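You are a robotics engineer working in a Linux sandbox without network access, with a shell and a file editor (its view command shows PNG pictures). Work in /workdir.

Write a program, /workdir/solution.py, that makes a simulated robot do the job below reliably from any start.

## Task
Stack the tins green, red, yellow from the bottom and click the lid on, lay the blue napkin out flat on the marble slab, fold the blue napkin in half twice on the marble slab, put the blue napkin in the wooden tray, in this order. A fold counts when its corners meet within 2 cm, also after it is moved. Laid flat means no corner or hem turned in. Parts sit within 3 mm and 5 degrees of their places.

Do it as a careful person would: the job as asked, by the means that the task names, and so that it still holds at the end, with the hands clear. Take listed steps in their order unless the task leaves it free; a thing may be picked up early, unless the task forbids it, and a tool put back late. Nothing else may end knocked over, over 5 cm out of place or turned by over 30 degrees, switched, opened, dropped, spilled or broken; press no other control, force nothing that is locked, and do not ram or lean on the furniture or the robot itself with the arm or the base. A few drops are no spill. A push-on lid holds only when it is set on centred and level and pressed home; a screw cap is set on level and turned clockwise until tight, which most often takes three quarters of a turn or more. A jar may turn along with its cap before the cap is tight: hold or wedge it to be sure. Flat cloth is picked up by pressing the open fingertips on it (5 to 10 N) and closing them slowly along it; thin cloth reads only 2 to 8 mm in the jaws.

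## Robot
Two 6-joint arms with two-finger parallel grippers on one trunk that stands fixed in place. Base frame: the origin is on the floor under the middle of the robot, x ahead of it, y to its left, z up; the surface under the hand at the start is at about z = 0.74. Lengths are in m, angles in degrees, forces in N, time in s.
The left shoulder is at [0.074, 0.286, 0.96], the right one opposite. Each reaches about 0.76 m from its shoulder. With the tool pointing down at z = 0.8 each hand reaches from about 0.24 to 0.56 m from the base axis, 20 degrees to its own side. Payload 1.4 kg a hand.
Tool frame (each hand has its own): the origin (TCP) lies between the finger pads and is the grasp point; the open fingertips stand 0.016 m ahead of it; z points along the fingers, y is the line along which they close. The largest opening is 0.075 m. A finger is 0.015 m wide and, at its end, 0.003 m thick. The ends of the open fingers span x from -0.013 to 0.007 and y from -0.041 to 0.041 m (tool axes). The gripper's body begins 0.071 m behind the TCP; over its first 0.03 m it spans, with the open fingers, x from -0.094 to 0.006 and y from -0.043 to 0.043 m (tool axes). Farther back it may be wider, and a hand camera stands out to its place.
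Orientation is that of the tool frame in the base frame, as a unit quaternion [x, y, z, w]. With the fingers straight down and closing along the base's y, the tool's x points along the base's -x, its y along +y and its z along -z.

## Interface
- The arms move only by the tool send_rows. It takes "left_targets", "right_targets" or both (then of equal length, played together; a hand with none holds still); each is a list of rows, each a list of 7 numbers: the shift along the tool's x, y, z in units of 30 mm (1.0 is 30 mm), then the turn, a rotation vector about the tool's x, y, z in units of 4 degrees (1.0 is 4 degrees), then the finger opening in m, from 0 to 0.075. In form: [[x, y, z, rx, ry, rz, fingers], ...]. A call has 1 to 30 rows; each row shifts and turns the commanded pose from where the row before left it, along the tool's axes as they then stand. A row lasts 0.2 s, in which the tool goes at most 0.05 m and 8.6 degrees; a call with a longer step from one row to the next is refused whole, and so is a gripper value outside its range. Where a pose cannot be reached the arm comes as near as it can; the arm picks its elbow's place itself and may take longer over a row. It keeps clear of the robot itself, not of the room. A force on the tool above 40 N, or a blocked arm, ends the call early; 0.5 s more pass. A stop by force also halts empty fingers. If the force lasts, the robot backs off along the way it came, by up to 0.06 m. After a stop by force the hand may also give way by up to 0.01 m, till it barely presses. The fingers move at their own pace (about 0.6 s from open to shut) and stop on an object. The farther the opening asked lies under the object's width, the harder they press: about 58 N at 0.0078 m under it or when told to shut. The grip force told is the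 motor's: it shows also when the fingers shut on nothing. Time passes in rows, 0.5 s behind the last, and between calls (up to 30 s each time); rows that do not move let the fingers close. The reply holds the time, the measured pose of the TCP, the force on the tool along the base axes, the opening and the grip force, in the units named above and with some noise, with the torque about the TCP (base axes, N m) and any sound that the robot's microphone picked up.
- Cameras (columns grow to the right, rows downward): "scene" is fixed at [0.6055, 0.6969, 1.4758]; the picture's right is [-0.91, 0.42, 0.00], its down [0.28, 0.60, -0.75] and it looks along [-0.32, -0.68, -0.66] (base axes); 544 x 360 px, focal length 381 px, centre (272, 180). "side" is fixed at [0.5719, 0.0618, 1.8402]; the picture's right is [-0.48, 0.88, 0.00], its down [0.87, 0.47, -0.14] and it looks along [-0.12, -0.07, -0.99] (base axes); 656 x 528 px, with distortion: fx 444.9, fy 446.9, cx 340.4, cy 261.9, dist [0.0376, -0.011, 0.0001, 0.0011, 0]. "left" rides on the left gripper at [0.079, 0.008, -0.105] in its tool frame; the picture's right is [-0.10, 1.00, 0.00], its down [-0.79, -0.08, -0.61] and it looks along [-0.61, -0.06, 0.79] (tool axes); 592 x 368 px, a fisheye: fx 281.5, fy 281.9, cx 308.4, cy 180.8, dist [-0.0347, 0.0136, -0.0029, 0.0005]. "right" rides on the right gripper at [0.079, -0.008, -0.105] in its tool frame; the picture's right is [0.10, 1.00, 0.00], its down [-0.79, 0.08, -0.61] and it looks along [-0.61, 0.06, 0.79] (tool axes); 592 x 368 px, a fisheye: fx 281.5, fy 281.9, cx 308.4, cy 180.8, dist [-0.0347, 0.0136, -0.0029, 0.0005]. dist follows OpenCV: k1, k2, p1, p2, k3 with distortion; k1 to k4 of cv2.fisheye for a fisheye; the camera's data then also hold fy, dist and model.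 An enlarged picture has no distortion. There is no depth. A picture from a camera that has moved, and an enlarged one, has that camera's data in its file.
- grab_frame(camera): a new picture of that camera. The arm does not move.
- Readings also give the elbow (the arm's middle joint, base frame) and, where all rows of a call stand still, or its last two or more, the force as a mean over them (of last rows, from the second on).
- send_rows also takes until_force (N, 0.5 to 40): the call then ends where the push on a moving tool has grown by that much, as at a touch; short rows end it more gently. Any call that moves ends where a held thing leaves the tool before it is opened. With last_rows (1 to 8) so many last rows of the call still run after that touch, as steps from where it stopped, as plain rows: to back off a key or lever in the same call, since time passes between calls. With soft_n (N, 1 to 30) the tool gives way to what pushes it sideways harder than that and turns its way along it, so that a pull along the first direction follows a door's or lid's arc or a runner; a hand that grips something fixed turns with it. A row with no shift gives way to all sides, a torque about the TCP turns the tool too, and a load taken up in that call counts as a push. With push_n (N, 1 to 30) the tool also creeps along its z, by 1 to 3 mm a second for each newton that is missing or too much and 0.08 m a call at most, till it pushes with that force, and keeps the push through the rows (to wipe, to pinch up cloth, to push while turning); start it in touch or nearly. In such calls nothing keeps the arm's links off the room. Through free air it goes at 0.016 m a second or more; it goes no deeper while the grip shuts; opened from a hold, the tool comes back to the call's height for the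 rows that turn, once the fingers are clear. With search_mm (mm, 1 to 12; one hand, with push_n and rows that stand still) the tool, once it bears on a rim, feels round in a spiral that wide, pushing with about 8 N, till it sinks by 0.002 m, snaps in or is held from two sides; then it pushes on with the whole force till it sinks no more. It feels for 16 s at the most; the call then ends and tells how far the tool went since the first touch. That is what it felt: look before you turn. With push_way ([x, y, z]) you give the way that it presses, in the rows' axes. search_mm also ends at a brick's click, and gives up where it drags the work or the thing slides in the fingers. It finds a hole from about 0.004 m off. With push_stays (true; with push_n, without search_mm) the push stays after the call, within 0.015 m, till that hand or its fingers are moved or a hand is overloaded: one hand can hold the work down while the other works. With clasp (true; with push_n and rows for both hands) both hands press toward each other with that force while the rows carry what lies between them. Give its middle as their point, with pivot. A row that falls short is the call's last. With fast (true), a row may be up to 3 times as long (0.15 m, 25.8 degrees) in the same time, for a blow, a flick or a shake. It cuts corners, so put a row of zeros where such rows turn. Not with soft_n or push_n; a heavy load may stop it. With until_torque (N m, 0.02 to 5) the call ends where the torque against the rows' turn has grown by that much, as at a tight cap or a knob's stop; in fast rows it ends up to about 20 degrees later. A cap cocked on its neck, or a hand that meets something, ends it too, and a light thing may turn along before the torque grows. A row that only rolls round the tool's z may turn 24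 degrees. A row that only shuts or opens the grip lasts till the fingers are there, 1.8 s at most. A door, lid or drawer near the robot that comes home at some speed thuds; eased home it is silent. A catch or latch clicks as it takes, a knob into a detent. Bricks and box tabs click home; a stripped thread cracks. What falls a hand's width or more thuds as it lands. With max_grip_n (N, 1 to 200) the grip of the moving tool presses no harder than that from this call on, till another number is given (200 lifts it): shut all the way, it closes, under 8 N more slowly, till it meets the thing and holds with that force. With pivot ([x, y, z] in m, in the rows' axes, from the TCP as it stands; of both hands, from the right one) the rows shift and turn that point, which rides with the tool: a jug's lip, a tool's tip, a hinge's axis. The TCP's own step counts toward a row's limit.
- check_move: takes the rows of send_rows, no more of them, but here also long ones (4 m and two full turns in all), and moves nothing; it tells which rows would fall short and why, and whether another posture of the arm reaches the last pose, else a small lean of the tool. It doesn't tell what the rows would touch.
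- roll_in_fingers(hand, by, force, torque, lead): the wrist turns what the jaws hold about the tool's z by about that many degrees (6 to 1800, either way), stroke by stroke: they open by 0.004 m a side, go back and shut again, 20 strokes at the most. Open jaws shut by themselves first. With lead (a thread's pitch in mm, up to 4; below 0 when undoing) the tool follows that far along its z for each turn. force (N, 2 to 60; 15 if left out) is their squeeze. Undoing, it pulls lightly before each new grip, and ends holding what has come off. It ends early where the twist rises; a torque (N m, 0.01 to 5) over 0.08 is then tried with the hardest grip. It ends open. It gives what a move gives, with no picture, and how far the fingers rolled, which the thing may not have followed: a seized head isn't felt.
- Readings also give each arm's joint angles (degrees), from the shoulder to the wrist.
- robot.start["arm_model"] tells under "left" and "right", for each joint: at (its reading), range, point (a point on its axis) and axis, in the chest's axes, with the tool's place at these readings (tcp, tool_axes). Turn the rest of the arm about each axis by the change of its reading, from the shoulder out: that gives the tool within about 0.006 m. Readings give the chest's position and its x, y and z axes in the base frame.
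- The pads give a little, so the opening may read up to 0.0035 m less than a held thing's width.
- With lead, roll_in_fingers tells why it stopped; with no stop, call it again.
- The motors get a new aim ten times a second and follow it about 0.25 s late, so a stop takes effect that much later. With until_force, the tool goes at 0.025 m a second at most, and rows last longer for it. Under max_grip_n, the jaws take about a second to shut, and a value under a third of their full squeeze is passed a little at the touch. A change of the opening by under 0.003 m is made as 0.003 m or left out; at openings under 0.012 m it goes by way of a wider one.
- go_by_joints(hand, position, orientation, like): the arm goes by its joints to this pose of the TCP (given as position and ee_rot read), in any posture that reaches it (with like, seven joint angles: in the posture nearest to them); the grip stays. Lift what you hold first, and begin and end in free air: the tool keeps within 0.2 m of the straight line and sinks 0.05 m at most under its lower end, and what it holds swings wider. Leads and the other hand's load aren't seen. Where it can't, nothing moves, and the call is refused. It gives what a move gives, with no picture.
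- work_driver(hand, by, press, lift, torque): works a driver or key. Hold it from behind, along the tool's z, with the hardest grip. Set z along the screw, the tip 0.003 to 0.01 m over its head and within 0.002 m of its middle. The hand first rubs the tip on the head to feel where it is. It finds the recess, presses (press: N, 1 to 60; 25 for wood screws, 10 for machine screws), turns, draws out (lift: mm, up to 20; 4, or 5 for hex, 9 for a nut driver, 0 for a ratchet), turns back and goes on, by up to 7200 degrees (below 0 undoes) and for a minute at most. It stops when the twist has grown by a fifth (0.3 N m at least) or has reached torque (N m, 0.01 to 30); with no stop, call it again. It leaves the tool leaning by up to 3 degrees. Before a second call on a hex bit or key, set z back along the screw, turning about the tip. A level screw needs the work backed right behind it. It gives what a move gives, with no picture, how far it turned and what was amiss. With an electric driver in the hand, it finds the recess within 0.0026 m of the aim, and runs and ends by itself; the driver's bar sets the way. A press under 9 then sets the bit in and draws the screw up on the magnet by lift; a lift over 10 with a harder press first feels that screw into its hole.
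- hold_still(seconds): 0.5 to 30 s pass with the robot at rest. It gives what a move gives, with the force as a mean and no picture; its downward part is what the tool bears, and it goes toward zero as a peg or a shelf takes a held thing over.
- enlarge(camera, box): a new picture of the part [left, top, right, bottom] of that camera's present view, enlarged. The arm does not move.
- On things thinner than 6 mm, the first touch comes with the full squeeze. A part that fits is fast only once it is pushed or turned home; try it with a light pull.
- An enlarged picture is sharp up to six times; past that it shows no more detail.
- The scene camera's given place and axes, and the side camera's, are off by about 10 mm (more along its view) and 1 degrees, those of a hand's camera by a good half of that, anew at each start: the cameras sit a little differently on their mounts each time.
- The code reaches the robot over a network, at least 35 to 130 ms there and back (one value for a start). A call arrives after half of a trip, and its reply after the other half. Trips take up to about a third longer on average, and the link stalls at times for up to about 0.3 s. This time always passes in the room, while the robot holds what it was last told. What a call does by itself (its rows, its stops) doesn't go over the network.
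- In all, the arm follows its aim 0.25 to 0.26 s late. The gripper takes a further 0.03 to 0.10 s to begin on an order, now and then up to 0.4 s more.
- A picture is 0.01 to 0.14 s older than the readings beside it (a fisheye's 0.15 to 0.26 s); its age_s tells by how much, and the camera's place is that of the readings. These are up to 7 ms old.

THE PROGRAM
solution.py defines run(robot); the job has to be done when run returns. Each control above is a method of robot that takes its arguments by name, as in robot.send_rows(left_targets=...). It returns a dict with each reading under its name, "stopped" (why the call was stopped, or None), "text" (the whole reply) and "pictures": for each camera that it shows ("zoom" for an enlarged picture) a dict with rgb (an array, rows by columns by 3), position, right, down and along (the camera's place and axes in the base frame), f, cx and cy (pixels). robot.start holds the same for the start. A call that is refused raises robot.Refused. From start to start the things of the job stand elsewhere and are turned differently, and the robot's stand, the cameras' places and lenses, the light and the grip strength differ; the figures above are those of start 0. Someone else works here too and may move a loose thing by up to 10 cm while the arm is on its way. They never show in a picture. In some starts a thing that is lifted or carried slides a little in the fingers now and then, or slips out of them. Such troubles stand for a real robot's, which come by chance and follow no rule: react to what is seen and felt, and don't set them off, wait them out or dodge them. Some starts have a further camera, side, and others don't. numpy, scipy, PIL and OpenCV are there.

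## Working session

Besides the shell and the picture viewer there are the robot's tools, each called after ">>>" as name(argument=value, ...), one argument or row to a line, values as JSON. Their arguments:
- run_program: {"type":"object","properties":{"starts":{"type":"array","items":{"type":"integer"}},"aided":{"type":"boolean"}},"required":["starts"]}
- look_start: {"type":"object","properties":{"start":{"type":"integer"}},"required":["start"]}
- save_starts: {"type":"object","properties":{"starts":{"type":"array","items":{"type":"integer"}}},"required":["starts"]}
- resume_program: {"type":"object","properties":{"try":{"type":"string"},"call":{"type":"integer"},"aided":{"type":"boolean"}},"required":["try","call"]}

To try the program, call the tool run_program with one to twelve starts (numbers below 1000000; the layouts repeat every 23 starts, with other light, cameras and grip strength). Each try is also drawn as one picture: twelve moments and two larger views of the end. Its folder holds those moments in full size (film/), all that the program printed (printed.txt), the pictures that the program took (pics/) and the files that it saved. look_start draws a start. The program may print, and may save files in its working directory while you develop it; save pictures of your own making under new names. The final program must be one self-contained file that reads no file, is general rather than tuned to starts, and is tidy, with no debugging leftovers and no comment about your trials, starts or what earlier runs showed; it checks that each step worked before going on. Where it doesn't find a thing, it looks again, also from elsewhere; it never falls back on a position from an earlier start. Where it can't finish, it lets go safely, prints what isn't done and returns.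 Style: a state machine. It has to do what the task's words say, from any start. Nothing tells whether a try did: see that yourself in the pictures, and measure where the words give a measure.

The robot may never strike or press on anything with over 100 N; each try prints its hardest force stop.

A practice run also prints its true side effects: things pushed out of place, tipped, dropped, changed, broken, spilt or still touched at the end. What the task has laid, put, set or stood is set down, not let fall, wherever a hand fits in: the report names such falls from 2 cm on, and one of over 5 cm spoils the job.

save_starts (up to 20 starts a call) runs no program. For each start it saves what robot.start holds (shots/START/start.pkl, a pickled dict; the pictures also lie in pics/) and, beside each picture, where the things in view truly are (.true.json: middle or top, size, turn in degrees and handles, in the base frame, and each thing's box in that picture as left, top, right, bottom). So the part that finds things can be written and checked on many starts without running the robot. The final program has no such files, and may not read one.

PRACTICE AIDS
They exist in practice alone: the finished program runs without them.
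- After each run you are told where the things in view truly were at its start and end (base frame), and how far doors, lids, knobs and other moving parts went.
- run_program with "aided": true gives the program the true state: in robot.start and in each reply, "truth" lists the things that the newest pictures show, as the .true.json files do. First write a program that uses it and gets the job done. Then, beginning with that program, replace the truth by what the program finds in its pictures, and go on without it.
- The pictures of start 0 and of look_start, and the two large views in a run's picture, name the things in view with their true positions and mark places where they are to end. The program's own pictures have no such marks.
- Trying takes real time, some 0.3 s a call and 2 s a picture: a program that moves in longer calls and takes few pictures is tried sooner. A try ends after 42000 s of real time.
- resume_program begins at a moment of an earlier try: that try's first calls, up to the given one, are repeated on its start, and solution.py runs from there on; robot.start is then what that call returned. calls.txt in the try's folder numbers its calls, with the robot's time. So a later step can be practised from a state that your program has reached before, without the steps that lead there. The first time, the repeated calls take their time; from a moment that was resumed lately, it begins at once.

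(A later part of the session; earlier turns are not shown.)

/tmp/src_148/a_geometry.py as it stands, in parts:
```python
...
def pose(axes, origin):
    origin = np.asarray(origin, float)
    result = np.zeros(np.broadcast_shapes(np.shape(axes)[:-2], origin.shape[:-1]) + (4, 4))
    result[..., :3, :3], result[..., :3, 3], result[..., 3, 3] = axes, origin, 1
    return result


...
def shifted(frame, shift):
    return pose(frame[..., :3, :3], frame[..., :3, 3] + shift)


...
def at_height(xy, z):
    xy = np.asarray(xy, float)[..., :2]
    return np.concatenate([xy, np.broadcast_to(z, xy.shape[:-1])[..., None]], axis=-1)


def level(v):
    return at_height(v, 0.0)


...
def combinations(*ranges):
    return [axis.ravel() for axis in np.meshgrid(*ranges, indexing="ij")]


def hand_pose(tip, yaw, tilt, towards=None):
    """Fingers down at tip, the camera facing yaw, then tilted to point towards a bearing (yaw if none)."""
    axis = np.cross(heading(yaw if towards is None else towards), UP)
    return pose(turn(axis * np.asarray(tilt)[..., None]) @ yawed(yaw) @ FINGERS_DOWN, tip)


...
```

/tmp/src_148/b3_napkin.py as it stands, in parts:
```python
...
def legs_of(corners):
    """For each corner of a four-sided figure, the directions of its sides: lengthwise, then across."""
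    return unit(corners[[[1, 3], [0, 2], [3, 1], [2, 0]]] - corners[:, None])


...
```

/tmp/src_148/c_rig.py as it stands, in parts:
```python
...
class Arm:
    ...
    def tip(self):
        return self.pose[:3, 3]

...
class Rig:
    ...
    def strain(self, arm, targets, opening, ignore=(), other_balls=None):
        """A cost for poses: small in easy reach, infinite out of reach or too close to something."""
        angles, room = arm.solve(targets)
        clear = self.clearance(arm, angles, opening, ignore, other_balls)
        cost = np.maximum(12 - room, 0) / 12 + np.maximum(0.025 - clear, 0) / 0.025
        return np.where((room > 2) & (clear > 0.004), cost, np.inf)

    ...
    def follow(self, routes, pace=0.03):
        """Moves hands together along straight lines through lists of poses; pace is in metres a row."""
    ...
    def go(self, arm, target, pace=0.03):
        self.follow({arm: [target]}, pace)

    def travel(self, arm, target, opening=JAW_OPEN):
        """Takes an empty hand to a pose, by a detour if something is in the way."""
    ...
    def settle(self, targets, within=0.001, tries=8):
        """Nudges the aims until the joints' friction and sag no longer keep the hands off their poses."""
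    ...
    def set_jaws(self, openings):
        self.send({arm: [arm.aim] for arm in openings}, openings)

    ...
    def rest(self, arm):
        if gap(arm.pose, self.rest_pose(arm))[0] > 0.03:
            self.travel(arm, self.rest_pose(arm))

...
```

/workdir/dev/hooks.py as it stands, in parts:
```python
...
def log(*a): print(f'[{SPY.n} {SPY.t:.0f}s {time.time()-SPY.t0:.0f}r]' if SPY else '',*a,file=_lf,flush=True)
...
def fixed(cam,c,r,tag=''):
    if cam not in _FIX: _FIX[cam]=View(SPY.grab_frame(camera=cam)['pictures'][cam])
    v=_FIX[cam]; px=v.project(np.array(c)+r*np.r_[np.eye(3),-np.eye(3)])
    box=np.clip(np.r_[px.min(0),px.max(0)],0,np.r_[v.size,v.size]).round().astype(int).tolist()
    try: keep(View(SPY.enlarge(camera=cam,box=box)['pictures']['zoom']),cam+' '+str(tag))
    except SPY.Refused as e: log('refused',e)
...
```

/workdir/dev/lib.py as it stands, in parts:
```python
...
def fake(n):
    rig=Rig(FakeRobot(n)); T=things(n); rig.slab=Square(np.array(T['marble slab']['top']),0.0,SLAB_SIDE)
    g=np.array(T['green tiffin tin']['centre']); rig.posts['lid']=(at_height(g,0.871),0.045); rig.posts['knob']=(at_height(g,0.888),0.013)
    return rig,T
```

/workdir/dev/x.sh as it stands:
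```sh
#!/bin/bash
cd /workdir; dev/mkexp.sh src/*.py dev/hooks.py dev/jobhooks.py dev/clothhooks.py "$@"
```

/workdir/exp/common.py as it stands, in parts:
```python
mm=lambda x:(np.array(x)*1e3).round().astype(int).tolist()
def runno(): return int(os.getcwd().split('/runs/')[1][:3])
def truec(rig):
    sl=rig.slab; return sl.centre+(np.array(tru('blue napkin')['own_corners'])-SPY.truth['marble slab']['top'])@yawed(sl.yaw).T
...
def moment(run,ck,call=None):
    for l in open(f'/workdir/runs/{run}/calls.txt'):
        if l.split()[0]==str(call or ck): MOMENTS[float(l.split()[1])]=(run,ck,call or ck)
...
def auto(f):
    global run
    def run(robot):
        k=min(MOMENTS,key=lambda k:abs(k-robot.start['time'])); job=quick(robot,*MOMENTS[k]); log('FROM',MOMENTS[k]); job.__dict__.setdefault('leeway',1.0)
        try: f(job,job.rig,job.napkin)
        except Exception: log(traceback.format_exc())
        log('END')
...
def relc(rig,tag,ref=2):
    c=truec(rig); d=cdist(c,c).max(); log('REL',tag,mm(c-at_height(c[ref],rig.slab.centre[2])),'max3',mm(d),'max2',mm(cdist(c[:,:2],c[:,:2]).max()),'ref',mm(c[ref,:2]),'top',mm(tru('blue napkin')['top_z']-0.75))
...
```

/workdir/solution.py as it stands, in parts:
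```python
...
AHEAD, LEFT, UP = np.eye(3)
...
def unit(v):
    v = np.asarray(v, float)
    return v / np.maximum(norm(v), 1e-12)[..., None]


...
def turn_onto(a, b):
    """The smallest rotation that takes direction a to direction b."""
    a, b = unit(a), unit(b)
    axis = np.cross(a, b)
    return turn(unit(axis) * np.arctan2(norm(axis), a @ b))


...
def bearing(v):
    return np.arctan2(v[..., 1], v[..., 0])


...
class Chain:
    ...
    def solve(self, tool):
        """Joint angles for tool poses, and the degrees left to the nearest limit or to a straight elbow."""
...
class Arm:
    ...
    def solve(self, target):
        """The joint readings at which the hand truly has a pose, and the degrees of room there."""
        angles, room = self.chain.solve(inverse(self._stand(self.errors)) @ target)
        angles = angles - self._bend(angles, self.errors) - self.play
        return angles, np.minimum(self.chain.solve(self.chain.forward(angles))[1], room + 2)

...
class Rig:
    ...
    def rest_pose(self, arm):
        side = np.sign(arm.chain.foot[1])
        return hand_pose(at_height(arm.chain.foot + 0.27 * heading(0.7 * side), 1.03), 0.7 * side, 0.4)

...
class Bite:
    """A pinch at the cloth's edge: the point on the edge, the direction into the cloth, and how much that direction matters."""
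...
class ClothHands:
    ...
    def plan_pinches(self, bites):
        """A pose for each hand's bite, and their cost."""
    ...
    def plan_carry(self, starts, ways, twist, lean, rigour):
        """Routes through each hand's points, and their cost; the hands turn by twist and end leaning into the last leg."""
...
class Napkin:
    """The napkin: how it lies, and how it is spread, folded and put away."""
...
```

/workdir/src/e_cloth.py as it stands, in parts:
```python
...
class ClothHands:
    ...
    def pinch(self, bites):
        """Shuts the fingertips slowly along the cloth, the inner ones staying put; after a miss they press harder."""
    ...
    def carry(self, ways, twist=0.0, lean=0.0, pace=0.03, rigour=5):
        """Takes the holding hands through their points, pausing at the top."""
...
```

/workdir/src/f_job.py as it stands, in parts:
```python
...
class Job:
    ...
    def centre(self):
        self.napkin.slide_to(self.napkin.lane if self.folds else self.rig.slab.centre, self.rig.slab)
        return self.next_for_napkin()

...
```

```bash
cd /workdir/dev && cat vv.py v.py | head -30; ls -d ../runs/14[0-2]_*; grep -n "def fold_twice" -A32 ../runs/140_start15/solution.py | head -60; python vv.py 140,141,142 0:99 5 320 scene 2>&1 | tail -3
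```

```text
#!/usr/bin/env python3
# vv.py runs(comma) slice cols size [tags]
from lib import *
a=sys.argv[1:]; os.system("rm -f /workdir/view/v.png"); ims=[]
for r in sorted(sum([glob.glob(f'/workdir/runs/{x}')+glob.glob(f'/workdir/runs/{x}_*') for x in a[0].split(',')],[])):
    r=os.path.basename(r); fs=sorted(glob.glob(rundir(r)+'/v/*.pkl'))[-int(os.environ.get('LAST',60)):]
    vs=[d for d in map(lv,fs) if len(a)<5 or any(t in d['tag'] for t in a[4].split(','))]
    ims+=[label(cv2.resize(u8(d['v'].rgb),None,fx=int(a[3])/max(d['v'].size),fy=int(a[3])/max(d['v'].size),interpolation=cv2.INTER_AREA),f"{r.replace('_start','/')} {d['n']} {d['tag']}") for d in eval(f'vs[{a[1]}]')]
print(len(ims)); save('v',montage(ims,int(a[2]),int(a[3]),max(i.shape[0] for i in ims)))
#!/usr/bin/env python3
# v.py run lo hi [cols size tagfilter]
from lib import *
a=sys.argv[1:]
os.system("rm -f /workdir/view/v.png"); vs=views(a[0],int(a[1]),int(a[2])); cols=int(a[3]) if len(a)>3 else 4; sz=int(a[4]) if len(a)>4 else 400
if len(a)>5: vs=[d for d in vs if any(t in d['tag'] for t in a[5].split(','))]
vs=list({d['n']:d for d in vs}.values()); print(len(vs)); save('v',montage([label(u8(d['v'].rgb),f"{d['n']} {d['tag']}") for d in vs],cols,sz,sz))
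../runs/140_start15
../runs/141_start15
../runs/142_start15
1938:    def fold_twice(self):
1939-        """Lays the left end on the right one; returns by how much the top corner misses the others."""
1940-        rig, corners = self.rig, self.cloth.corners
1941-        for arm in rig.arms:
1942-            rig.rest(arm)
1943-        _, arm, bite, route = min((self.plan_second_fold(arm, corners) for arm in rig.arms), key=lambda plan: plan[0])
1944-        self.hands.pinch({arm: bite})
1945-        rig.follow({arm: route}, 0.02)
1946-        self.hands.check_hold([arm])
1947-        self.hands.lay_hem(arm, route[-1], bite.inward)
1948-        self.observe(corners[1] + 0.07 * legs_of(corners)[1].sum(0), 0.13)
1949-        return norm(self.find_corner(self.swatches[3], 1) - corners[1])
1950-
1951-    def put_away(self):
1952-        """Pinches the packet across its last fold and draws it over the rim, that fold first."""
1953-        rig, tray = self.rig, self.rig.tray
1954-        arm, corners = rig.nearer(tray.centre), self.cloth.corners
1955-        onward = max(tray.outward(np.arange(4)), key=lambda out: out @ (tray.centre - rig.slab.centre))
1956-        edge = max((corners + np.roll(corners, 1, 0)) / 2, key=lambda middle: middle @ onward)
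1957-        spoke = edge - corners.mean(0)
1958-        twist = wrap(bearing(onward) - bearing(spoke))
1959-        end = at_height(tray.centre + (norm(spoke) - 0.008) * onward, rig.table + TRAY_FLOOR + 0.01)
1960-        way = end + np.array([[-0.26, 0.025], [-0.2, 0.045], [-0.14, 0.055], [-0.09, 0.05], [-0.045, 0.035], [0, 0]]) @ [onward, UP]
1961-        way = way[(way - edge) @ onward >= min((end - edge) @ onward, 0)]
1962-        bite = Bite(edge, -unit(spoke), 20.0, 0.022 + 0.003 * (self.hands.misses % 3), np.radians(8),
1963-                    self.hands.stiff_carry(arm, way, yawed(twist)))
1964-        self.hands.pinch({arm: bite})
1965-        self.hands.carry({arm: [arm.tip + 0.02 * UP + 0.01 * onward, *way]}, twist, 0.0, 0.015)
1966-        self.hands.release([arm])
1967-        self.observe(tray.centre, 0.16)
1968-
1969-
1970-# ---------------------------------------------------------------- the job
--
2056:    def fold_twice(self):
2057-        self.folds = 2 if self.napkin.fold_twice() <= FOLD_TOLERANCE else 0
2058-        return self.next_for_napkin()
2059-
2060-    def put_away(self):
2061-        self.napkin.put_away()
2062-        return self.next_for_napkin()
2063-
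2064-    def finish(self):
2065-        for arm in self.rig.arms:
2066-            self.rig.rest(arm)
2067-        return "done"
2068-
2069-    def step(self):
2070-        """Runs one state; after a setback the hands put down what they hold, and the robot looks again."""
2071-        try:
2072-            self.state = getattr(self, self.state)()
2073-        except (Setback, self.rig.robot.Refused) as setback:
2074-            self.report(setback)
2075-            self.state = self.AFTER_SETBACK.get(self.state, "find_napkin")
2076-            with contextlib.suppress(Setback, self.rig.robot.Refused):
2077-                self.tiffin.put_back()
2078-                self.napkin.put_down()
2079-
2080-    def report(self, setback):
2081-        print(f"Setback in {self.state}: {setback}")
17
```

View /workdir/view/v.png

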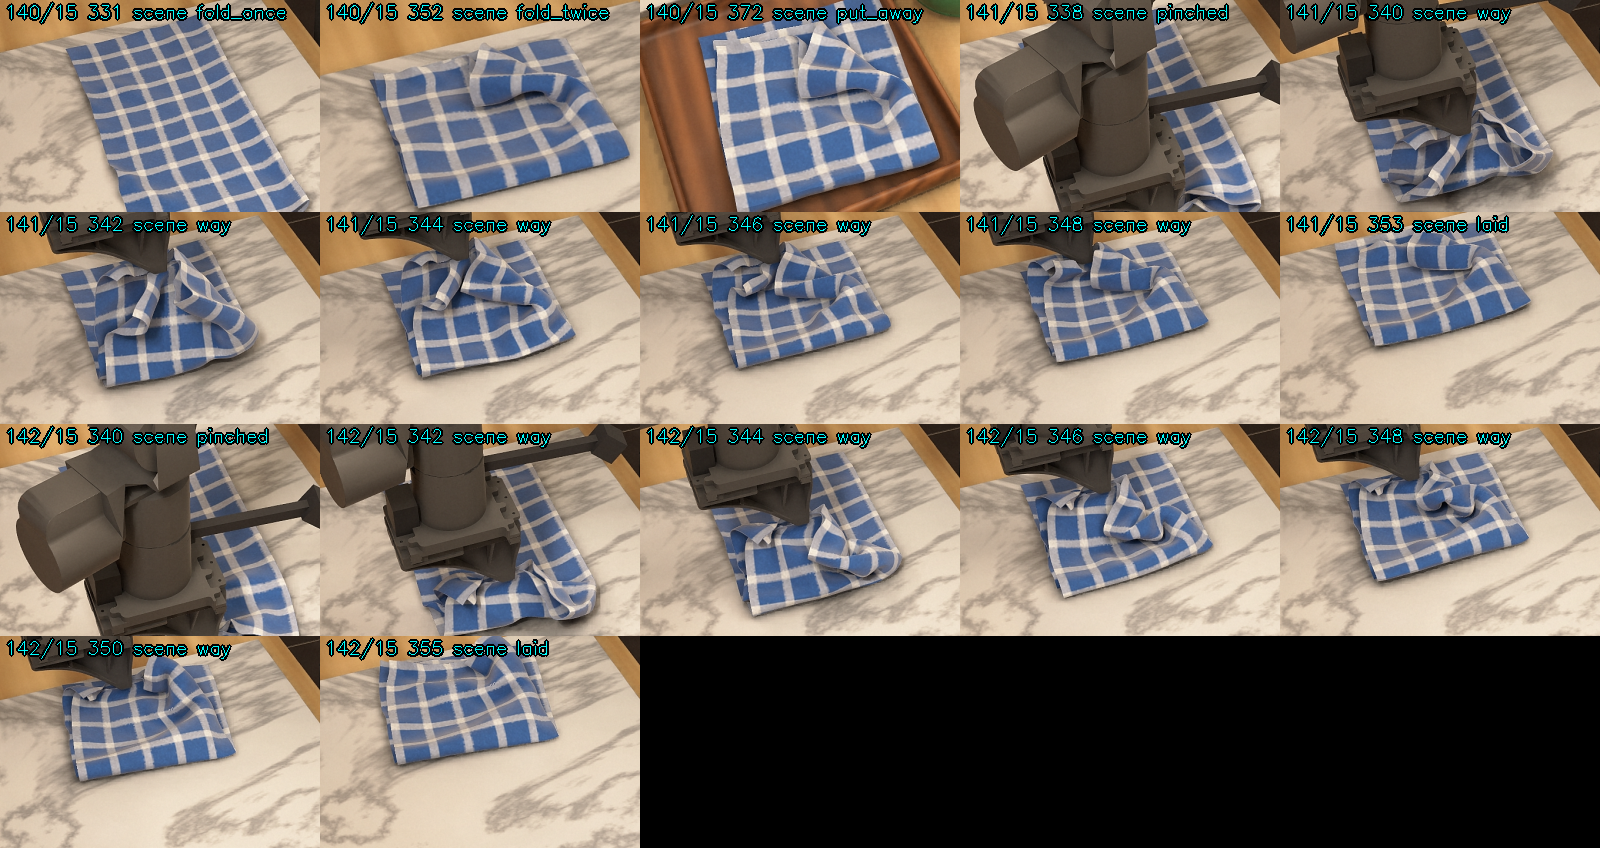

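```bash
cd /workdir/dev && grep -n "def lay_hem" -A16 ../runs/140_start15/solution.py | head -24; grep -n "def plan_second_fold" -A24 ../runs/140_start15/solution.py | head -30; cat > t_f2b.py <<'E'
from lib import *
d=lambda p:f"{np.degrees(bearing(-(turn_onto(p[:3, 2], -UP) @ p[:3, 0]))):.0f}/{p[:3,2].round(1)}"
for s in map(int,sys.argv[1:]):
    rig,T=fake(s); n=Napkin(rig); h=n.hands
    for a in rig.arms: a.angles=a.aim=a.solve(rig.rest_pose(a))[0]
    sl=rig.slab.centre; p=np.array([np.clip(0.40,sl[0]-0.025,sl[0]+0.025),np.clip(0,sl[1]-0.09,sl[1]+0.06),sl[2]]); print(s,sl[:2],p[:2])
    for way in (-1,1):
      for sp in (0.055,):
        sides={rig.left:sp*LEFT,rig.right:-sp*LEFT}
        bites={a:Bite(p-way*0.155*AHEAD+sd,way*AHEAD,10.0,later=lambda poses,yaws,sd=sd:10*np.maximum(0.35+poses[:,:3,2]@unit(sd),0)) for a,sd in sides.items()}
        poses,pc=h.plan_pinches(bites)
        if np.isinf(pc): print('  ',way,sp,'no pinch'); continue
        w=p+np.array([[-0.09,0.08],[0,0.14],[0.06,0.08],[0.125,0.012]])@[way*AHEAD,UP]
        r,c1=h.plan_carry(poses,{a:w+sd for a,sd in sides.items()},0,0.5,20)
        print('  ',way,sp,round(pc,1),*map(d,poses.values()),'|',round(c1,1),*[d(r[a][-1]) for a in sides],flush=True)
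E
time python t_f2b.py 0 1 4 5 7 9 15 11 13 16 17 18
```

```text
1612:    def lay_hem(self, arm, landing, onward):
1613-        """Opens the jaws with the rear finger at a pose, so that a turned hem unrolls; they then stroke it out and press it."""
1614-        openings = np.array([0, 0, 0.016, 0.032, 0.048, 0.042, 0.036, 0.03, 0.024])
1615-        ahead = landing[:3, 1] * np.sign(landing[:3, 1] @ onward)
1616-        shifts = np.c_[openings / 2, np.maximum.accumulate(openings) - openings] @ [ahead, onward]
1617-        self.holders = []
1618-        self.rig.send({arm: arm.solve(shifted(landing, shifts))[0] + arm.aim - arm.angles}, {arm: openings})
1619-        self.rig.press({arm: -5 * UP}, 2, 0.008)
1620-        self.withdraw([arm])
1621-
1622-    def plan_slide(self, arm, start, goal, twist, facing, leads):
1623-        """The cost of sliding cloth with an arm, that arm, and its hand's poses."""
1624-        rig, best_lead = self.rig, leads[0]
1625-        yaws, tilts, leads = combinations(facing + np.radians(np.arange(0, 360, 15)), np.radians(np.arange(-40, 41, 10)), leads)
1626-        shares = np.linspace(0, 1, int(max(norm(goal - start) / 0.014, abs(twist) / 0.08)) + 4)[:, None]
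1627-        chords = shares * np.sinc(shares * twist / 2 / np.pi) / np.sinc(twist / 2 / np.pi)
1628-        middles = start + chords[..., None] * (yawed((shares - 1) * twist / 2) @ (goal - start))
1927:    def plan_second_fold(self, arm, corners):
1928-        """Cost, bite and route by which an arm takes the left end of the doubled napkin over to the right one."""
1929-        hands, depth = self.hands, 0.032
1930-        start, end = 0.55 * corners[2] + 0.45 * corners[3], 0.58 * corners[1] + 0.42 * corners[0]
1931-        onward = unit(end - start)
1932-        way = end + (FOLD_ARCH - [depth, 0]) @ [onward, UP]
1933-        bite = Bite(start, onward, 20.0, depth, np.radians((5, 8, 3)[hands.misses % 3]), hands.stiff_carry(arm, way[[1, 4]], np.eye(3)))
1934-        poses, cost = hands.plan_pinches({arm: bite})
1935-        routes, strain = hands.plan_carry(poses, {arm: [bite.middle + 0.025 * onward + 0.035 * UP, *way]})
1936-        return cost + 5 * strain, arm, bite, routes[arm][:-1]
1937-
1938-    def fold_twice(self):
1939-        """Lays the left end on the right one; returns by how much the top corner misses the others."""
1940-        rig, corners = self.rig, self.cloth.corners
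1941-        for arm in rig.arms:
1942-            rig.rest(arm)
1943-        _, arm, bite, route = min((self.plan_second_fold(arm, corners) for arm in rig.arms), key=lambda plan: plan[0])
1944-        self.hands.pinch({arm: bite})
1945-        rig.follow({arm: route}, 0.02)
1946-        self.hands.check_hold([arm])
1947-        self.hands.lay_hem(arm, route[-1], bite.inward)
1948-        self.observe(corners[1] + 0.07 * legs_of(corners)[1].sum(0), 0.13)
1949-        return norm(self.find_corner(self.swatches[3], 1) - corners[1])
1950-
1951-    def put_away(self):
0 [ 0.46 -0.06] [0.435 0.   ]
   -1 0.055 2.5 -82/[ 0.1 -0.7 -0.7] 82/[ 0.1  0.7 -0.7] | 3.7 -84/[ 0.5 -0.5 -0.7] 93/[ 0.2  0.6 -0.8]
   1 0.055 6.5 -76/[ 0.2 -0.6 -0.8] 91/[ 0.   0.6 -0.8] | 2.6 -73/[ 0.2 -0.6 -0.8] 83/[ 0.1  0.6 -0.8]
1 [ 0.41 -0.01] [0.4 0. ]
   -1 0.055 1.1 -89/[-0.  -0.6 -0.8] 89/[-0.   0.6 -0.8] | 2.9 -87/[ 0.3 -0.5 -0.8] 94/[ 0.2  0.6 -0.8]
   1 0.055 6.1 60/[-0.2 -0.4 -0.9] 91/[ 0.   0.6 -0.8] | 2.2 64/[-0.1 -0.4 -0.9] 90/[-0.   0.6 -0.8]
4 [0.36 0.14] [0.385 0.05 ]
   -1 0.055 5.1 -89/[-0.  -0.6 -0.8] 89/[-0.   0.6 -0.8] | 1.5 -90/[ 0.  -0.6 -0.8] 90/[ 0.   0.6 -0.8]
   1 0.055 2.9 -91/[ 0.  -0.6 -0.8] 91/[ 0.   0.7 -0.7] | 1.7 -90/[-0.  -0.6 -0.8] 90/[-0.   0.7 -0.7]
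5 [0.41 0.19] [0.4 0.1]
   -1 0.055 1.8 -89/[-0.  -0.6 -0.8] 82/[ 0.1  0.7 -0.7] | 1.5 -101/[ 0.1 -0.6 -0.8] 93/[ 0.2  0.6 -0.8]
   1 0.055 5.1 -91/[ 0.  -0.6 -0.8] 91/[ 0.   0.6 -0.8] | 1.7 -90/[-0.  -0.6 -0.8] 90/[-0.   0.6 -0.8]
7 [0.46 0.29] [0.435 0.2  ]
   -1 0.055 no pinch
   1 0.055 5.1 -91/[ 0.  -0.6 -0.8] 91/[ 0.   0.6 -0.8] | 2.3 -90/[-0.  -0.6 -0.8] 98/[ 0.3  0.6 -0.7]
9 [ 0.36 -0.06] [0.385 0.   ]
   -1 0.055 5.1 -89/[-0.  -0.6 -0.8] 89/[-0.   0.6 -0.8] | 2.7 -98/[-0.5 -0.5 -0.7] 90/[ 0.   0.6 -0.8]
   1 0.055 12.4 -143/[-0.4 -0.4 -0.8] 91/[ 0.   0.7 -0.7] | 4.5 -121/[-0.2 -0.7 -0.7] 78/[-0.1  0.7 -0.7]
15 [0.41 0.29] [0.4 0.2]
   -1 0.055 no pinch
   1 0.055 5.1 -91/[ 0.  -0.6 -0.8] 91/[ 0.   0.6 -0.8] | 1.9 -90/[-0.  -0.6 -0.8] 87/[ 0.2  0.6 -0.8]
11 [0.36 0.24] [0.385 0.15 ]
   -1 0.055 5.9 -89/[-0.  -0.6 -0.8] 82/[ 0.1  0.7 -0.7] | 1.5 -90/[ 0.  -0.6 -0.8] 82/[ 0.1  0.6 -0.8]
   1 0.055 2.6 82/[-0.  -0.4 -0.9] 98/[-0.1  0.7 -0.7] | 1.7 82/[-0.1 -0.3 -0.9] 91/[-0.   0.6 -0.8]
13 [0.46 0.04] [0.435 0.   ]
   -1 0.055 2.5 -82/[ 0.1 -0.7 -0.7] 82/[ 0.1  0.7 -0.7] | 1.7 -93/[ 0.2 -0.6 -0.8] 93/[ 0.2  0.6 -0.8]
   1 0.055 5.1 -91/[ 0.  -0.6 -0.8] 91/[ 0.   0.6 -0.8] | 1.9 -90/[-0.  -0.6 -0.8] 90/[-0.   0.6 -0.8]
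16 [ 0.51 -0.01] [0.485 0.   ]
   -1 0.055 7.9 -59/[ 0.3 -0.6 -0.8] 59/[ 0.3  0.6 -0.8] | 2.3 -61/[ 0.5 -0.5 -0.8] 68/[ 0.4  0.5 -0.8]
   1 0.055 6.1 -76/[ 0.2 -0.6 -0.8] 91/[ 0.   0.6 -0.8] | 2.6 -66/[ 0.2 -0.5 -0.8] 94/[ 0.2  0.6 -0.8]
17 [ 0.51 -0.11] [ 0.485 -0.05 ]
   -1 0.055 9.7 -52/[ 0.4 -0.5 -0.8] 67/[ 0.2  0.6 -0.8] | 2.8 -52/[ 0.5 -0.5 -0.7] 69/[ 0.4  0.5 -0.8]
   1 0.055 6.0 -76/[ 0.2 -0.6 -0.8] 91/[ 0.   0.6 -0.8] | 2.9 -78/[ 0.3 -0.5 -0.8] 94/[ 0.2  0.6 -0.8]
18 [0.36 0.04] [0.385 0.   ]
   -1 0.055 5.1 -89/[-0.  -0.6 -0.8] 89/[-0.   0.6 -0.8] | 1.5 -90/[ 0.  -0.6 -0.8] 90/[ 0.   0.6 -0.8]
   1 0.055 2.9 -91/[ 0.  -0.6 -0.8] 91/[ 0.   0.7 -0.7] | 1.7 -90/[-0.  -0.6 -0.8] 78/[-0.1  0.7 -0.7]
real	0m20.725s
user	0m18.412s
sys	0m1.184s
```

```bash
cd /workdir && grep -n "FOLD_ARCH =" -A2 runs/140_start15/solution.py; tail -22 runs/142_start15/solution.py; cat dev/mkexp.sh; cat dev/q.sh
```

```text
1661:FOLD_ARCH = np.array([[-0.194, 0.075], [-0.124, 0.105], [-0.066, 0.075], [-0.018, 0.038], [-0.005, 0.019], [0.007, 0.019], [0.031, 0.024]])
1662-
1663-
    if 'blue napkin' in SPY.truth: pickle.dump(dict(tag=tag,n=SPY.n,true=truec(rig),top=tru('blue napkin')['top_z'],tips={a.name:a.pose for a in rig.arms},jaws={a.name:a.opening for a in rig.arms},**k),open('rec.pkl','ab'))
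def _around(name):
    f=getattr(Napkin,name)
    def g(n):
        rec('before '+name,n.rig,est=n.cloth.corners); r=f(n); rec('after '+name,n.rig,est=n.cloth.corners,box=n.cloth.box,r=r); log('  RESULT',name,r and round(r*1e3)); return r
    setattr(Napkin,name,g)
for _n in('fold_once','fold_twice','put_away'): _around(_n)
_wrap(Napkin,'worst_flaw',lambda n,r:log('  flaw',mm(r[0]-n.cloth.centre)[:2],r[1].round(1)[:2],mm(r[2])))
_wrap(ClothHands,'pinch',lambda h,*a:rec('pinched',h.rig))
_wrap(Swatch,'find',lambda s,r,views,guess,legs,*a:rec('find',JOB[0].rig,guess=guess,legs=legs,tints=s.tints,found=r,est=JOB[0].napkin.cloth.corners))
_wrap(Napkin,'put_away',lambda n,r:n.find_corner(n.swatches[3],1))
moment('140_start15',329)
def f(job,rig,n):
    global FOLD_ARCH
    r=runno(); h=n.hands; corners=n.cloth.corners; mid=corners.mean(0)
    if r==142: FOLD_ARCH=np.array([[-0.194,0.05],[-0.124,0.06],[-0.066,0.05],[-0.018,0.032],[-0.005,0.019],[0.007,0.019],[0.031,0.024]])
    for a in rig.arms: rig.rest(a)
    _,arm,bite,route=n.plan_second_fold(rig.left,corners)
    h.pinch({arm:bite}); fixed('scene',mid,0.13,'pinched')
    for part in np.array_split(route,5): rig.follow({arm:part},0.02); fixed('scene',mid+0.02*UP,0.13,'way')
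    h.lay_hem(arm,route[-1],bite.inward); rig.rest(arm); fixed('scene',mid,0.13,'laid'); relc(rig,'laid')
auto(f)
#!/bin/bash
cd /workdir; cat "$@" > solution.py; python3 -m py_compile solution.py
#!/bin/bash
for r in "$@"; do echo == $r; cat /workdir/runs/${r}_*/log.txt | grep  "drawn\|REL\|Error\|Setback\|SETBACK\|force\|NOTE" | cut -d']' -f2- | cut -c1-170; done; date
```

```bash
cd /workdir && cat > exp/k.py <<'E'
moment('140_start15',329)
def stroke(h,arm,a,b,z,press=0):
    rig=h.rig; way=unit(level(b-a))
    yaws,tilts=combinations(bearing(way)+np.radians([-90,90]),np.radians([-10,0,10]))
    ends=hand_pose(at_height(np.array([a,b]),rig.slab.centre[2]+z)[:,None],yaws,tilts)
    c=rig.strain(arm,ends,0.01).sum(0)+tilts**2+0.1*np.abs(arm.solve(ends[0])[0]-arm.angles).max(1); s,e=ends[:,c.argmin()]
    rig.travel(arm,shifted(s,0.035*UP),0.014); rig.go(arm,s,0.015); rig.settle({arm:s},0.0015,2); rig.go(arm,e,0.012); log('NOTE stroke z',mm(arm.tip[2]-rig.slab.centre[2]))
    rig.go(arm,shifted(e,0.04*UP),0.02)
def f(job,rig,n):
    r=runno(); h=n.hands; c=n.cloth.corners; mid=c.mean(0); arm=rig.left
    share,lean={156:(0.3,0.7),157:(0.5,0.7)}.get(r)
    for a in rig.arms: rig.rest(a)
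    start,end=(1-share)*c[2]+share*c[3],(1-share)*c[1]+share*c[0]; on=unit(end-start); d=0.03
    bite=Bite(start,on,20.0,d,np.radians(5)); h.pinch({arm:bite})
    h.carry({arm:end+np.array([[-0.255,0.04],[-0.21,0.1],[-0.155,0.14]])@[on,UP]},0,0,0.025,100); fixed('scene',mid+0.05*UP,0.13,'hang'); relc(rig,'hang')
    end=end+level(truec(rig)[2:].mean(0)-c[1])*[0,1,0]
    h.carry({arm:end+np.array([[-0.1,0.095],[-0.06,0.055],[-d-0.003,0.012]])@[on,UP]},0,lean,0.02,100); fixed('scene',mid-0.05*LEFT,0.11,'down'); relc(rig,'down')
    o=np.array([0.016,0.032,0.048,0.048,0.04,0.03,0.02]); ahead=arm.pose[:3,1]*np.sign(arm.pose[:3,1]@on)
    if lean: 
        h.holders=[]; rig.set_jaws({arm:0.014}); rig.go(arm,shifted(arm.pose,0.045*on+0.003*UP),0.01); rig.go(arm,shifted(arm.pose,0.04*UP))
    def shot(t): fixed('scene',mid-0.08*LEFT,0.1,t); relc(rig,t)
    shot('released')
    L=legs_of(c)
    for i in (0,1):
        k=c[i]+level(end-(1-share)*c[1]-share*c[0])
        stroke(h,arm,k+[0.03,0.085]@L[i],k+[0.008,-0.008]@L[i],0.006); shot(f'stroke{i}')
    rig.rest(arm); shot('end')
auto(f)
E
dev/x.sh exp/common.py exp/k.py
```

```text
(no output)
```

>>> resume_program(
  try="140_start15",
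  call=329,
  aided=true,
)

```text
start 15: the program ran to its end; ended at 498 s after 31 calls; force stops 0; side effects: none; picture: runs/156_start15/film.png
truly, at the start (base frame, m): green tiffin tin middle [0.295, 0.54, 0.763], turned -90.0 degrees; red tiffin tin middle [0.307, 0.056, 0.763], turned -113.0 degrees; yellow tiffin tin middle [0.277, 0.66, 0.763], turned 119.0 degrees; tiffin lid middle [0.272, -0.083, 0.754], turned 131.0 degrees; blue napkin middle [0.556, 0.024, 0.76], its own corners [[0.559, 0.053, 0.741], [0.631, -0.002, 0.742], [0.59, 0.061, 0.778], [0.464, 0.024, 0.741]], 21% lying open; marble slab top [0.41, 0.29, 0.75], turned -90.0 degrees; lunch tray top [0.468, 0.6, 0.745], turned -89.0 degrees; wooden tray middle [0.468, 0.6, 0.751], turned -89.0 degrees
truly, at the end (base frame, m): green tiffin tin middle [0.295, 0.54, 0.763], turned -90.0 degrees; red tiffin tin middle [0.295, 0.541, 0.803], turned -43.0 degrees; yellow tiffin tin middle [0.295, 0.542, 0.843], turned 121.0 degrees; tiffin lid middle [0.295, 0.542, 0.874], turned -148.0 degrees; blue napkin middle [0.401, 0.175, 0.755], its own corners [[0.434, 0.096, 0.763], [0.428, 0.079, 0.762], [0.441, 0.075, 0.748], [0.436, 0.078, 0.746]], 26% lying open; marble slab top [0.41, 0.29, 0.75], turned -90.0 degrees; lunch tray top [0.468, 0.6, 0.745], turned -89.0 degrees; wooden tray middle [0.468, 0.6, 0.751], turned -89.0 degrees
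```

>>> resume_program(
  try="140_start15",
  call=329,
  aided=true,
)

```text
start 15: the program ran to its end; ended at 498 s after 32 calls; force stops 0; side effects: none; picture: runs/157_start15/film.png
truly, at the start (base frame, m): green tiffin tin middle [0.295, 0.54, 0.763], turned -90.0 degrees; red tiffin tin middle [0.307, 0.056, 0.763], turned -113.0 degrees; yellow tiffin tin middle [0.277, 0.66, 0.763], turned 119.0 degrees; tiffin lid middle [0.272, -0.083, 0.754], turned 131.0 degrees; blue napkin middle [0.556, 0.024, 0.76], its own corners [[0.559, 0.053, 0.741], [0.631, -0.002, 0.742], [0.59, 0.061, 0.778], [0.464, 0.024, 0.741]], 21% lying open; marble slab top [0.41, 0.29, 0.75], turned -90.0 degrees; lunch tray top [0.468, 0.6, 0.745], turned -89.0 degrees; wooden tray middle [0.468, 0.6, 0.751], turned -89.0 degrees
truly, at the end (base frame, m): green tiffin tin middle [0.295, 0.54, 0.763], turned -90.0 degrees; red tiffin tin middle [0.295, 0.541, 0.803], turned -43.0 degrees; yellow tiffin tin middle [0.295, 0.542, 0.843], turned 121.0 degrees; tiffin lid middle [0.295, 0.542, 0.874], turned -148.0 degrees; blue napkin middle [0.388, 0.14, 0.751], its own corners [[0.439, 0.054, 0.744], [0.44, 0.046, 0.744], [0.441, 0.051, 0.741], [0.436, 0.054, 0.741]], 26% lying open; marble slab top [0.41, 0.29, 0.75], turned -90.0 degrees; lunch tray top [0.468, 0.6, 0.745], turned -89.0 degrees; wooden tray middle [0.468, 0.6, 0.751], turned -89.0 degrees
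```

```bash
cd /workdir/dev && ./q.sh 156 157; python vv.py 156,157 0:99 6 300 scene
```

```text
== 156
   drawn [('left', 2.1, [-3, -22, 2], 'yaw -2 z [-0.01 -0.1  -1.  ]')]
 REL hang [[-7, 155, 137], [-8, 156, 154], [0, 0, 3], [-6, 1, 2]] max3 217 max2 156 ref [460, 134] top 154
 REL down [[-10, 36, 14], [-10, 31, 30], [0, 0, 3], [-6, 2, 2]] max3 42 max2 37 ref [459, 129] top 40
 REL released [[-10, 24, 16], [-14, 2, 19], [0, 0, 3], [-6, 1, 2]] max3 29 max2 26 ref [459, 130] top 40
 NOTE stroke z 7
 REL stroke0 [[-12, 22, 15], [-14, 1, 16], [0, 0, 3], [-6, 1, 2]] max3 28 max2 25 ref [463, 130] top 32
 NOTE stroke z 7
 REL stroke1 [[-7, 21, 13], [-13, 4, 12], [0, 0, -2], [-5, 3, -4]] max3 27 max2 22 ref [442, 77] top 32
 REL end [[-7, 21, 13], [-13, 4, 12], [0, 0, -2], [-5, 3, -4]] max3 27 max2 22 ref [442, 77] top 32
== 157
   drawn [('left', 2.1, [-3, -21, 2], 'yaw -2 z [-0.02 -0.09 -1.  ]')]
 REL hang [[-34, 189, 137], [-31, 189, 137], [0, 0, 3], [-6, 1, 2]] max3 234 max2 192 ref [460, 134] top 152
 REL down [[-37, 58, 39], [-35, 58, 38], [0, 0, 3], [-6, 1, 2]] max3 78 max2 69 ref [460, 133] top 50
 REL released [[-7, 8, 10], [-1, -4, 6], [0, 0, 2], [-6, 1, 1]] max3 14 max2 13 ref [460, 133] top 26
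 NOTE stroke z 7
 REL stroke0 [[-5, 4, 5], [0, -4, 6], [0, 0, 2], [-6, 0, 1]] max3 9 max2 9 ref [464, 130] top 16
 NOTE stroke z 6
 REL stroke1 [[-2, 3, -6], [-1, -5, -6], [0, 0, -9], [-5, 3, -9]] max3 9 max2 9 ref [442, 53] top 16
 REL end [[-2, 3, -6], [-1, -5, -6], [0, 0, -9], [-5, 3, -9]] max3 9 max2 9 ref [442, 53] top 16
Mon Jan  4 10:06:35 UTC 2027
12
```

View /workdir/view/v.png

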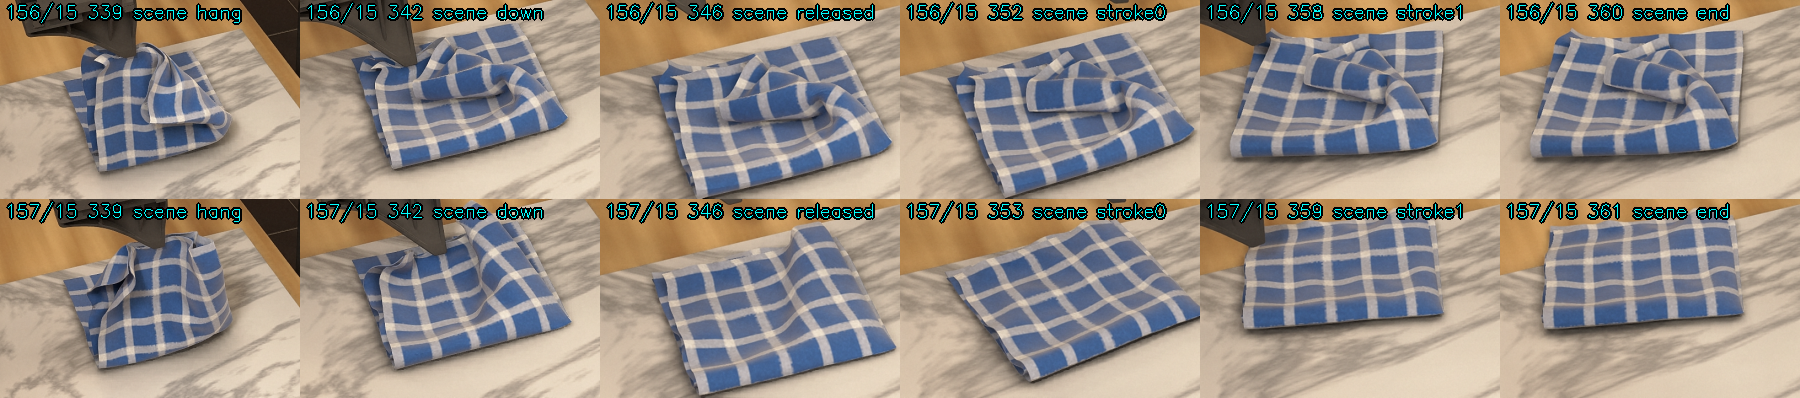

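```bash
cd /workdir && cat > exp/k.py <<'E'
moment('140_start15',329)
def f(job,rig,n):
    r=runno(); h=n.hands; c=n.cloth.corners; mid=c.mean(0); arm=rig.left
    share,lean0,lean={158:(0.41,0,0.7),159:(0.6,0,0.7),160:(0.41,0.8,0.2),161:(0.52,0,0)}.get(r)
    for a in rig.arms: rig.rest(a)
    start,end=(1-share)*c[2]+share*c[3],(1-share)*c[1]+share*c[0]; on=unit(end-start); d=0.03
    bite=Bite(start,on,20.0,d,np.radians(5)); h.pinch({arm:bite})
    h.carry({arm:end+np.array([[-0.255,0.04],[-0.21,0.1],[-0.155,0.14]])@[on,UP]},0,lean0,0.025,100); fixed('scene',mid+0.05*UP,0.13,'hang')
    h.carry({arm:end+np.array([[-0.1,0.095],[-0.06,0.055],[-d-0.003,0.012]])@[on,UP]},0,lean,0.02,100); fixed('scene',mid-0.07*LEFT,0.12,'down'); relc(rig,'down')
    p=arm.pose
    h.holders=[]; rig.set_jaws({arm:0.014}); rig.follow({arm:[shifted(p,0.045*on+0.003*UP),shifted(p,0.045*on+0.04*UP)]},0.012)
    def shot(t): fixed('scene',mid-0.08*LEFT,0.12,t); relc(rig,t)
    shot('released')
    ac=unit(c[1]-c[0])
    for s in (-1,1):
        rig.follow({arm:pose(p[:3,:3],end+np.array([[-0.03,0,0.05],[-0.03,0,0.011],[-0.02,0.08*s,0.011],[-0.02,0.08*s,0.05]])@[on,ac,UP])},0.016)
    rig.rest(arm); shot('end')
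auto(f)
E
dev/x.sh exp/common.py exp/k.py
```

```text
(no output)
```

>>> resume_program(
  try="140_start15",
  call=329,
  aided=true,
)

```text
start 15: the program ran to its end; ended at 492 s after 22 calls; force stops 0; side effects: none; picture: runs/158_start15/film.png
truly, at the start (base frame, m): green tiffin tin middle [0.295, 0.54, 0.763], turned -90.0 degrees; red tiffin tin middle [0.307, 0.056, 0.763], turned -113.0 degrees; yellow tiffin tin middle [0.277, 0.66, 0.763], turned 119.0 degrees; tiffin lid middle [0.272, -0.083, 0.754], turned 131.0 degrees; blue napkin middle [0.556, 0.024, 0.76], its own corners [[0.559, 0.053, 0.741], [0.631, -0.002, 0.742], [0.59, 0.061, 0.778], [0.464, 0.024, 0.741]], 21% lying open; marble slab top [0.41, 0.29, 0.75], turned -90.0 degrees; lunch tray top [0.468, 0.6, 0.745], turned -89.0 degrees; wooden tray middle [0.468, 0.6, 0.751], turned -89.0 degrees
truly, at the end (base frame, m): green tiffin tin middle [0.295, 0.54, 0.763], turned -90.0 degrees; red tiffin tin middle [0.295, 0.541, 0.803], turned -43.0 degrees; yellow tiffin tin middle [0.295, 0.542, 0.843], turned 121.0 degrees; tiffin lid middle [0.295, 0.542, 0.874], turned -148.0 degrees; blue napkin middle [0.353, 0.202, 0.755], its own corners [[0.38, 0.118, 0.757], [0.383, 0.106, 0.766], [0.385, 0.1, 0.753], [0.38, 0.104, 0.752]], 26% lying open; marble slab top [0.41, 0.29, 0.75], turned -90.0 degrees; lunch tray top [0.468, 0.6, 0.745], turned -89.0 degrees; wooden tray middle [0.468, 0.6, 0.751], turned -89.0 degrees
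```

>>> resume_program(
  try="140_start15",
  call=329,
  aided=true,
)

```text
start 15: the program ran to its end; ended at 490 s after 20 calls; force stops 0; side effects: none; picture: runs/159_start15/film.png
truly, at the start (base frame, m): green tiffin tin middle [0.295, 0.54, 0.763], turned -90.0 degrees; red tiffin tin middle [0.307, 0.056, 0.763], turned -113.0 degrees; yellow tiffin tin middle [0.277, 0.66, 0.763], turned 119.0 degrees; tiffin lid middle [0.272, -0.083, 0.754], turned 131.0 degrees; blue napkin middle [0.556, 0.024, 0.76], its own corners [[0.559, 0.053, 0.741], [0.631, -0.002, 0.742], [0.59, 0.061, 0.778], [0.464, 0.024, 0.741]], 21% lying open; marble slab top [0.41, 0.29, 0.75], turned -90.0 degrees; lunch tray top [0.468, 0.6, 0.745], turned -89.0 degrees; wooden tray middle [0.468, 0.6, 0.751], turned -89.0 degrees
truly, at the end (base frame, m): green tiffin tin middle [0.295, 0.54, 0.763], turned -90.0 degrees; red tiffin tin middle [0.295, 0.541, 0.803], turned -43.0 degrees; yellow tiffin tin middle [0.295, 0.542, 0.843], turned 121.0 degrees; tiffin lid middle [0.295, 0.542, 0.874], turned -148.0 degrees; blue napkin middle [0.35, 0.197, 0.754], its own corners [[0.382, 0.11, 0.757], [0.385, 0.11, 0.757], [0.398, 0.093, 0.752], [0.393, 0.096, 0.751]], 27% lying open; marble slab top [0.41, 0.29, 0.75], turned -90.0 degrees; lunch tray top [0.468, 0.6, 0.745], turned -89.0 degrees; wooden tray middle [0.468, 0.6, 0.751], turned -89.0 degrees
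```

>>> resume_program(
  try="140_start15",
  call=329,
  aided=true,
)

```text
start 15: the program ran to its end; ended at 484 s after 17 calls; force stops 0; side effects: none; picture: runs/160_start15/film.png
truly, at the start (base frame, m): green tiffin tin middle [0.295, 0.54, 0.763], turned -90.0 degrees; red tiffin tin middle [0.307, 0.056, 0.763], turned -113.0 degrees; yellow tiffin tin middle [0.277, 0.66, 0.763], turned 119.0 degrees; tiffin lid middle [0.272, -0.083, 0.754], turned 131.0 degrees; blue napkin middle [0.556, 0.024, 0.76], its own corners [[0.559, 0.053, 0.741], [0.631, -0.002, 0.742], [0.59, 0.061, 0.778], [0.464, 0.024, 0.741]], 21% lying open; marble slab top [0.41, 0.29, 0.75], turned -90.0 degrees; lunch tray top [0.468, 0.6, 0.745], turned -89.0 degrees; wooden tray middle [0.468, 0.6, 0.751], turned -89.0 degrees
truly, at the end (base frame, m): green tiffin tin middle [0.295, 0.54, 0.763], turned -90.0 degrees; red tiffin tin middle [0.295, 0.541, 0.803], turned -43.0 degrees; yellow tiffin tin middle [0.295, 0.542, 0.843], turned 121.0 degrees; tiffin lid middle [0.295, 0.542, 0.874], turned -148.0 degrees; blue napkin middle [0.338, 0.196, 0.754], its own corners [[0.377, 0.127, 0.763], [0.386, 0.101, 0.761], [0.38, 0.105, 0.751], [0.376, 0.108, 0.751]], 26% lying open; marble slab top [0.41, 0.29, 0.75], turned -90.0 degrees; lunch tray top [0.468, 0.6, 0.745], turned -89.0 degrees
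```

>>> resume_program(
  try="140_start15",
  call=329,
  aided=true,
)

```text
start 15: the program ran to its end; ended at 492 s after 22 calls; force stops 0; side effects: none; picture: runs/161_start15/film.png
truly, at the start (base frame, m): green tiffin tin middle [0.295, 0.54, 0.763], turned -90.0 degrees; red tiffin tin middle [0.307, 0.056, 0.763], turned -113.0 degrees; yellow tiffin tin middle [0.277, 0.66, 0.763], turned 119.0 degrees; tiffin lid middle [0.272, -0.083, 0.754], turned 131.0 degrees; blue napkin middle [0.556, 0.024, 0.76], its own corners [[0.559, 0.053, 0.741], [0.631, -0.002, 0.742], [0.59, 0.061, 0.778], [0.464, 0.024, 0.741]], 21% lying open; marble slab top [0.41, 0.29, 0.75], turned -90.0 degrees; lunch tray top [0.468, 0.6, 0.745], turned -89.0 degrees; wooden tray middle [0.468, 0.6, 0.751], turned -89.0 degrees
truly, at the end (base frame, m): green tiffin tin middle [0.295, 0.54, 0.763], turned -90.0 degrees; red tiffin tin middle [0.295, 0.541, 0.803], turned -43.0 degrees; yellow tiffin tin middle [0.295, 0.542, 0.843], turned 121.0 degrees; tiffin lid middle [0.295, 0.542, 0.874], turned -148.0 degrees; blue napkin middle [0.331, 0.19, 0.755], its own corners [[0.371, 0.178, 0.755], [0.369, 0.087, 0.752], [0.387, 0.104, 0.751], [0.382, 0.107, 0.751]], 25% lying open; marble slab top [0.41, 0.29, 0.75], turned -90.0 degrees; lunch tray top [0.468, 0.6, 0.745], turned -89.0 degrees; wooden tray middle [0.468, 0.6, 0.751], turned -89.0 degrees
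```

```bash
cd /workdir/dev && ./q.sh 158 159 160 161; python vv.py 158,159,160,161 0:99 4 330 scene
```

```text
== 158
   drawn [('left', 2.1, [-1, -22, 2], 'yaw -2 z [-0.01 -0.1  -1.  ]')]
 REL down [[-16, 37, 18], [-15, 24, 34], [0, 0, 3], [-6, 1, 2]] max3 43 max2 40 ref [460, 136] top 38
 REL released [[-12, 14, 6], [-3, 7, 16], [0, 0, 2], [-6, 1, 1]] max3 19 max2 18 ref [460, 136] top 37
 REL end [[-5, 18, 7], [-2, 6, 16], [0, 0, 3], [-5, 4, 2]] max3 19 max2 19 ref [386, 102] top 37
== 159
   drawn [('left', 1.8, [-6, -22, 3], 'yaw -3 z [-0.12 -0.09 -0.99]')]
 REL down [[-15, 16, 12], [-20, 15, 13], [0, 0, 3], [-6, 1, 2]] max3 27 max2 25 ref [457, 129] top 49
 REL released [[-11, 14, 6], [-18, 12, 5], [0, 0, 3], [-6, 1, 2]] max3 22 max2 22 ref [457, 129] top 18
 REL end [[-16, 17, 7], [-13, 17, 7], [0, 0, 2], [-5, 3, 1]] max3 24 max2 23 ref [399, 95] top 16
== 160
   drawn [('left', 2.1, [-3, -21, 2], 'yaw -2 z [-0.01 -0.1  -1.  ]')]
 REL down [[-19, 49, 5], [-17, 23, 35], [0, 0, 3], [-6, 2, 2]] max3 53 max2 53 ref [460, 135] top 39
 REL released [[-11, 27, 10], [3, -1, 12], [0, 0, 1], [-6, 2, 1]] max3 31 max2 31 ref [460, 135] top 23
    raise Setback(f"the {arm.name} arm cannot follow its way")
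<run_path>.Setback: the left arm cannot follow its way
== 161
   drawn [('left', 1.8, [-5, -22, 3], 'yaw -3 z [-0.11 -0.09 -0.99]')]
 REL down [[-30, 70, 8], [-15, 48, 35], [0, 0, 3], [-6, 1, 2]] max3 76 max2 76 ref [460, 133] top 42
 REL released [[-32, 70, 6], [-11, -22, 5], [0, 0, 1], [-6, 1, 1]] max3 94 max2 94 ref [460, 133] top 30
 REL end [[-16, 74, 5], [-18, -17, 2], [0, 0, 1], [-5, 3, 1]] max3 91 max2 91 ref [388, 106] top 26
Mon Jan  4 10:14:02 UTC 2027
15
```

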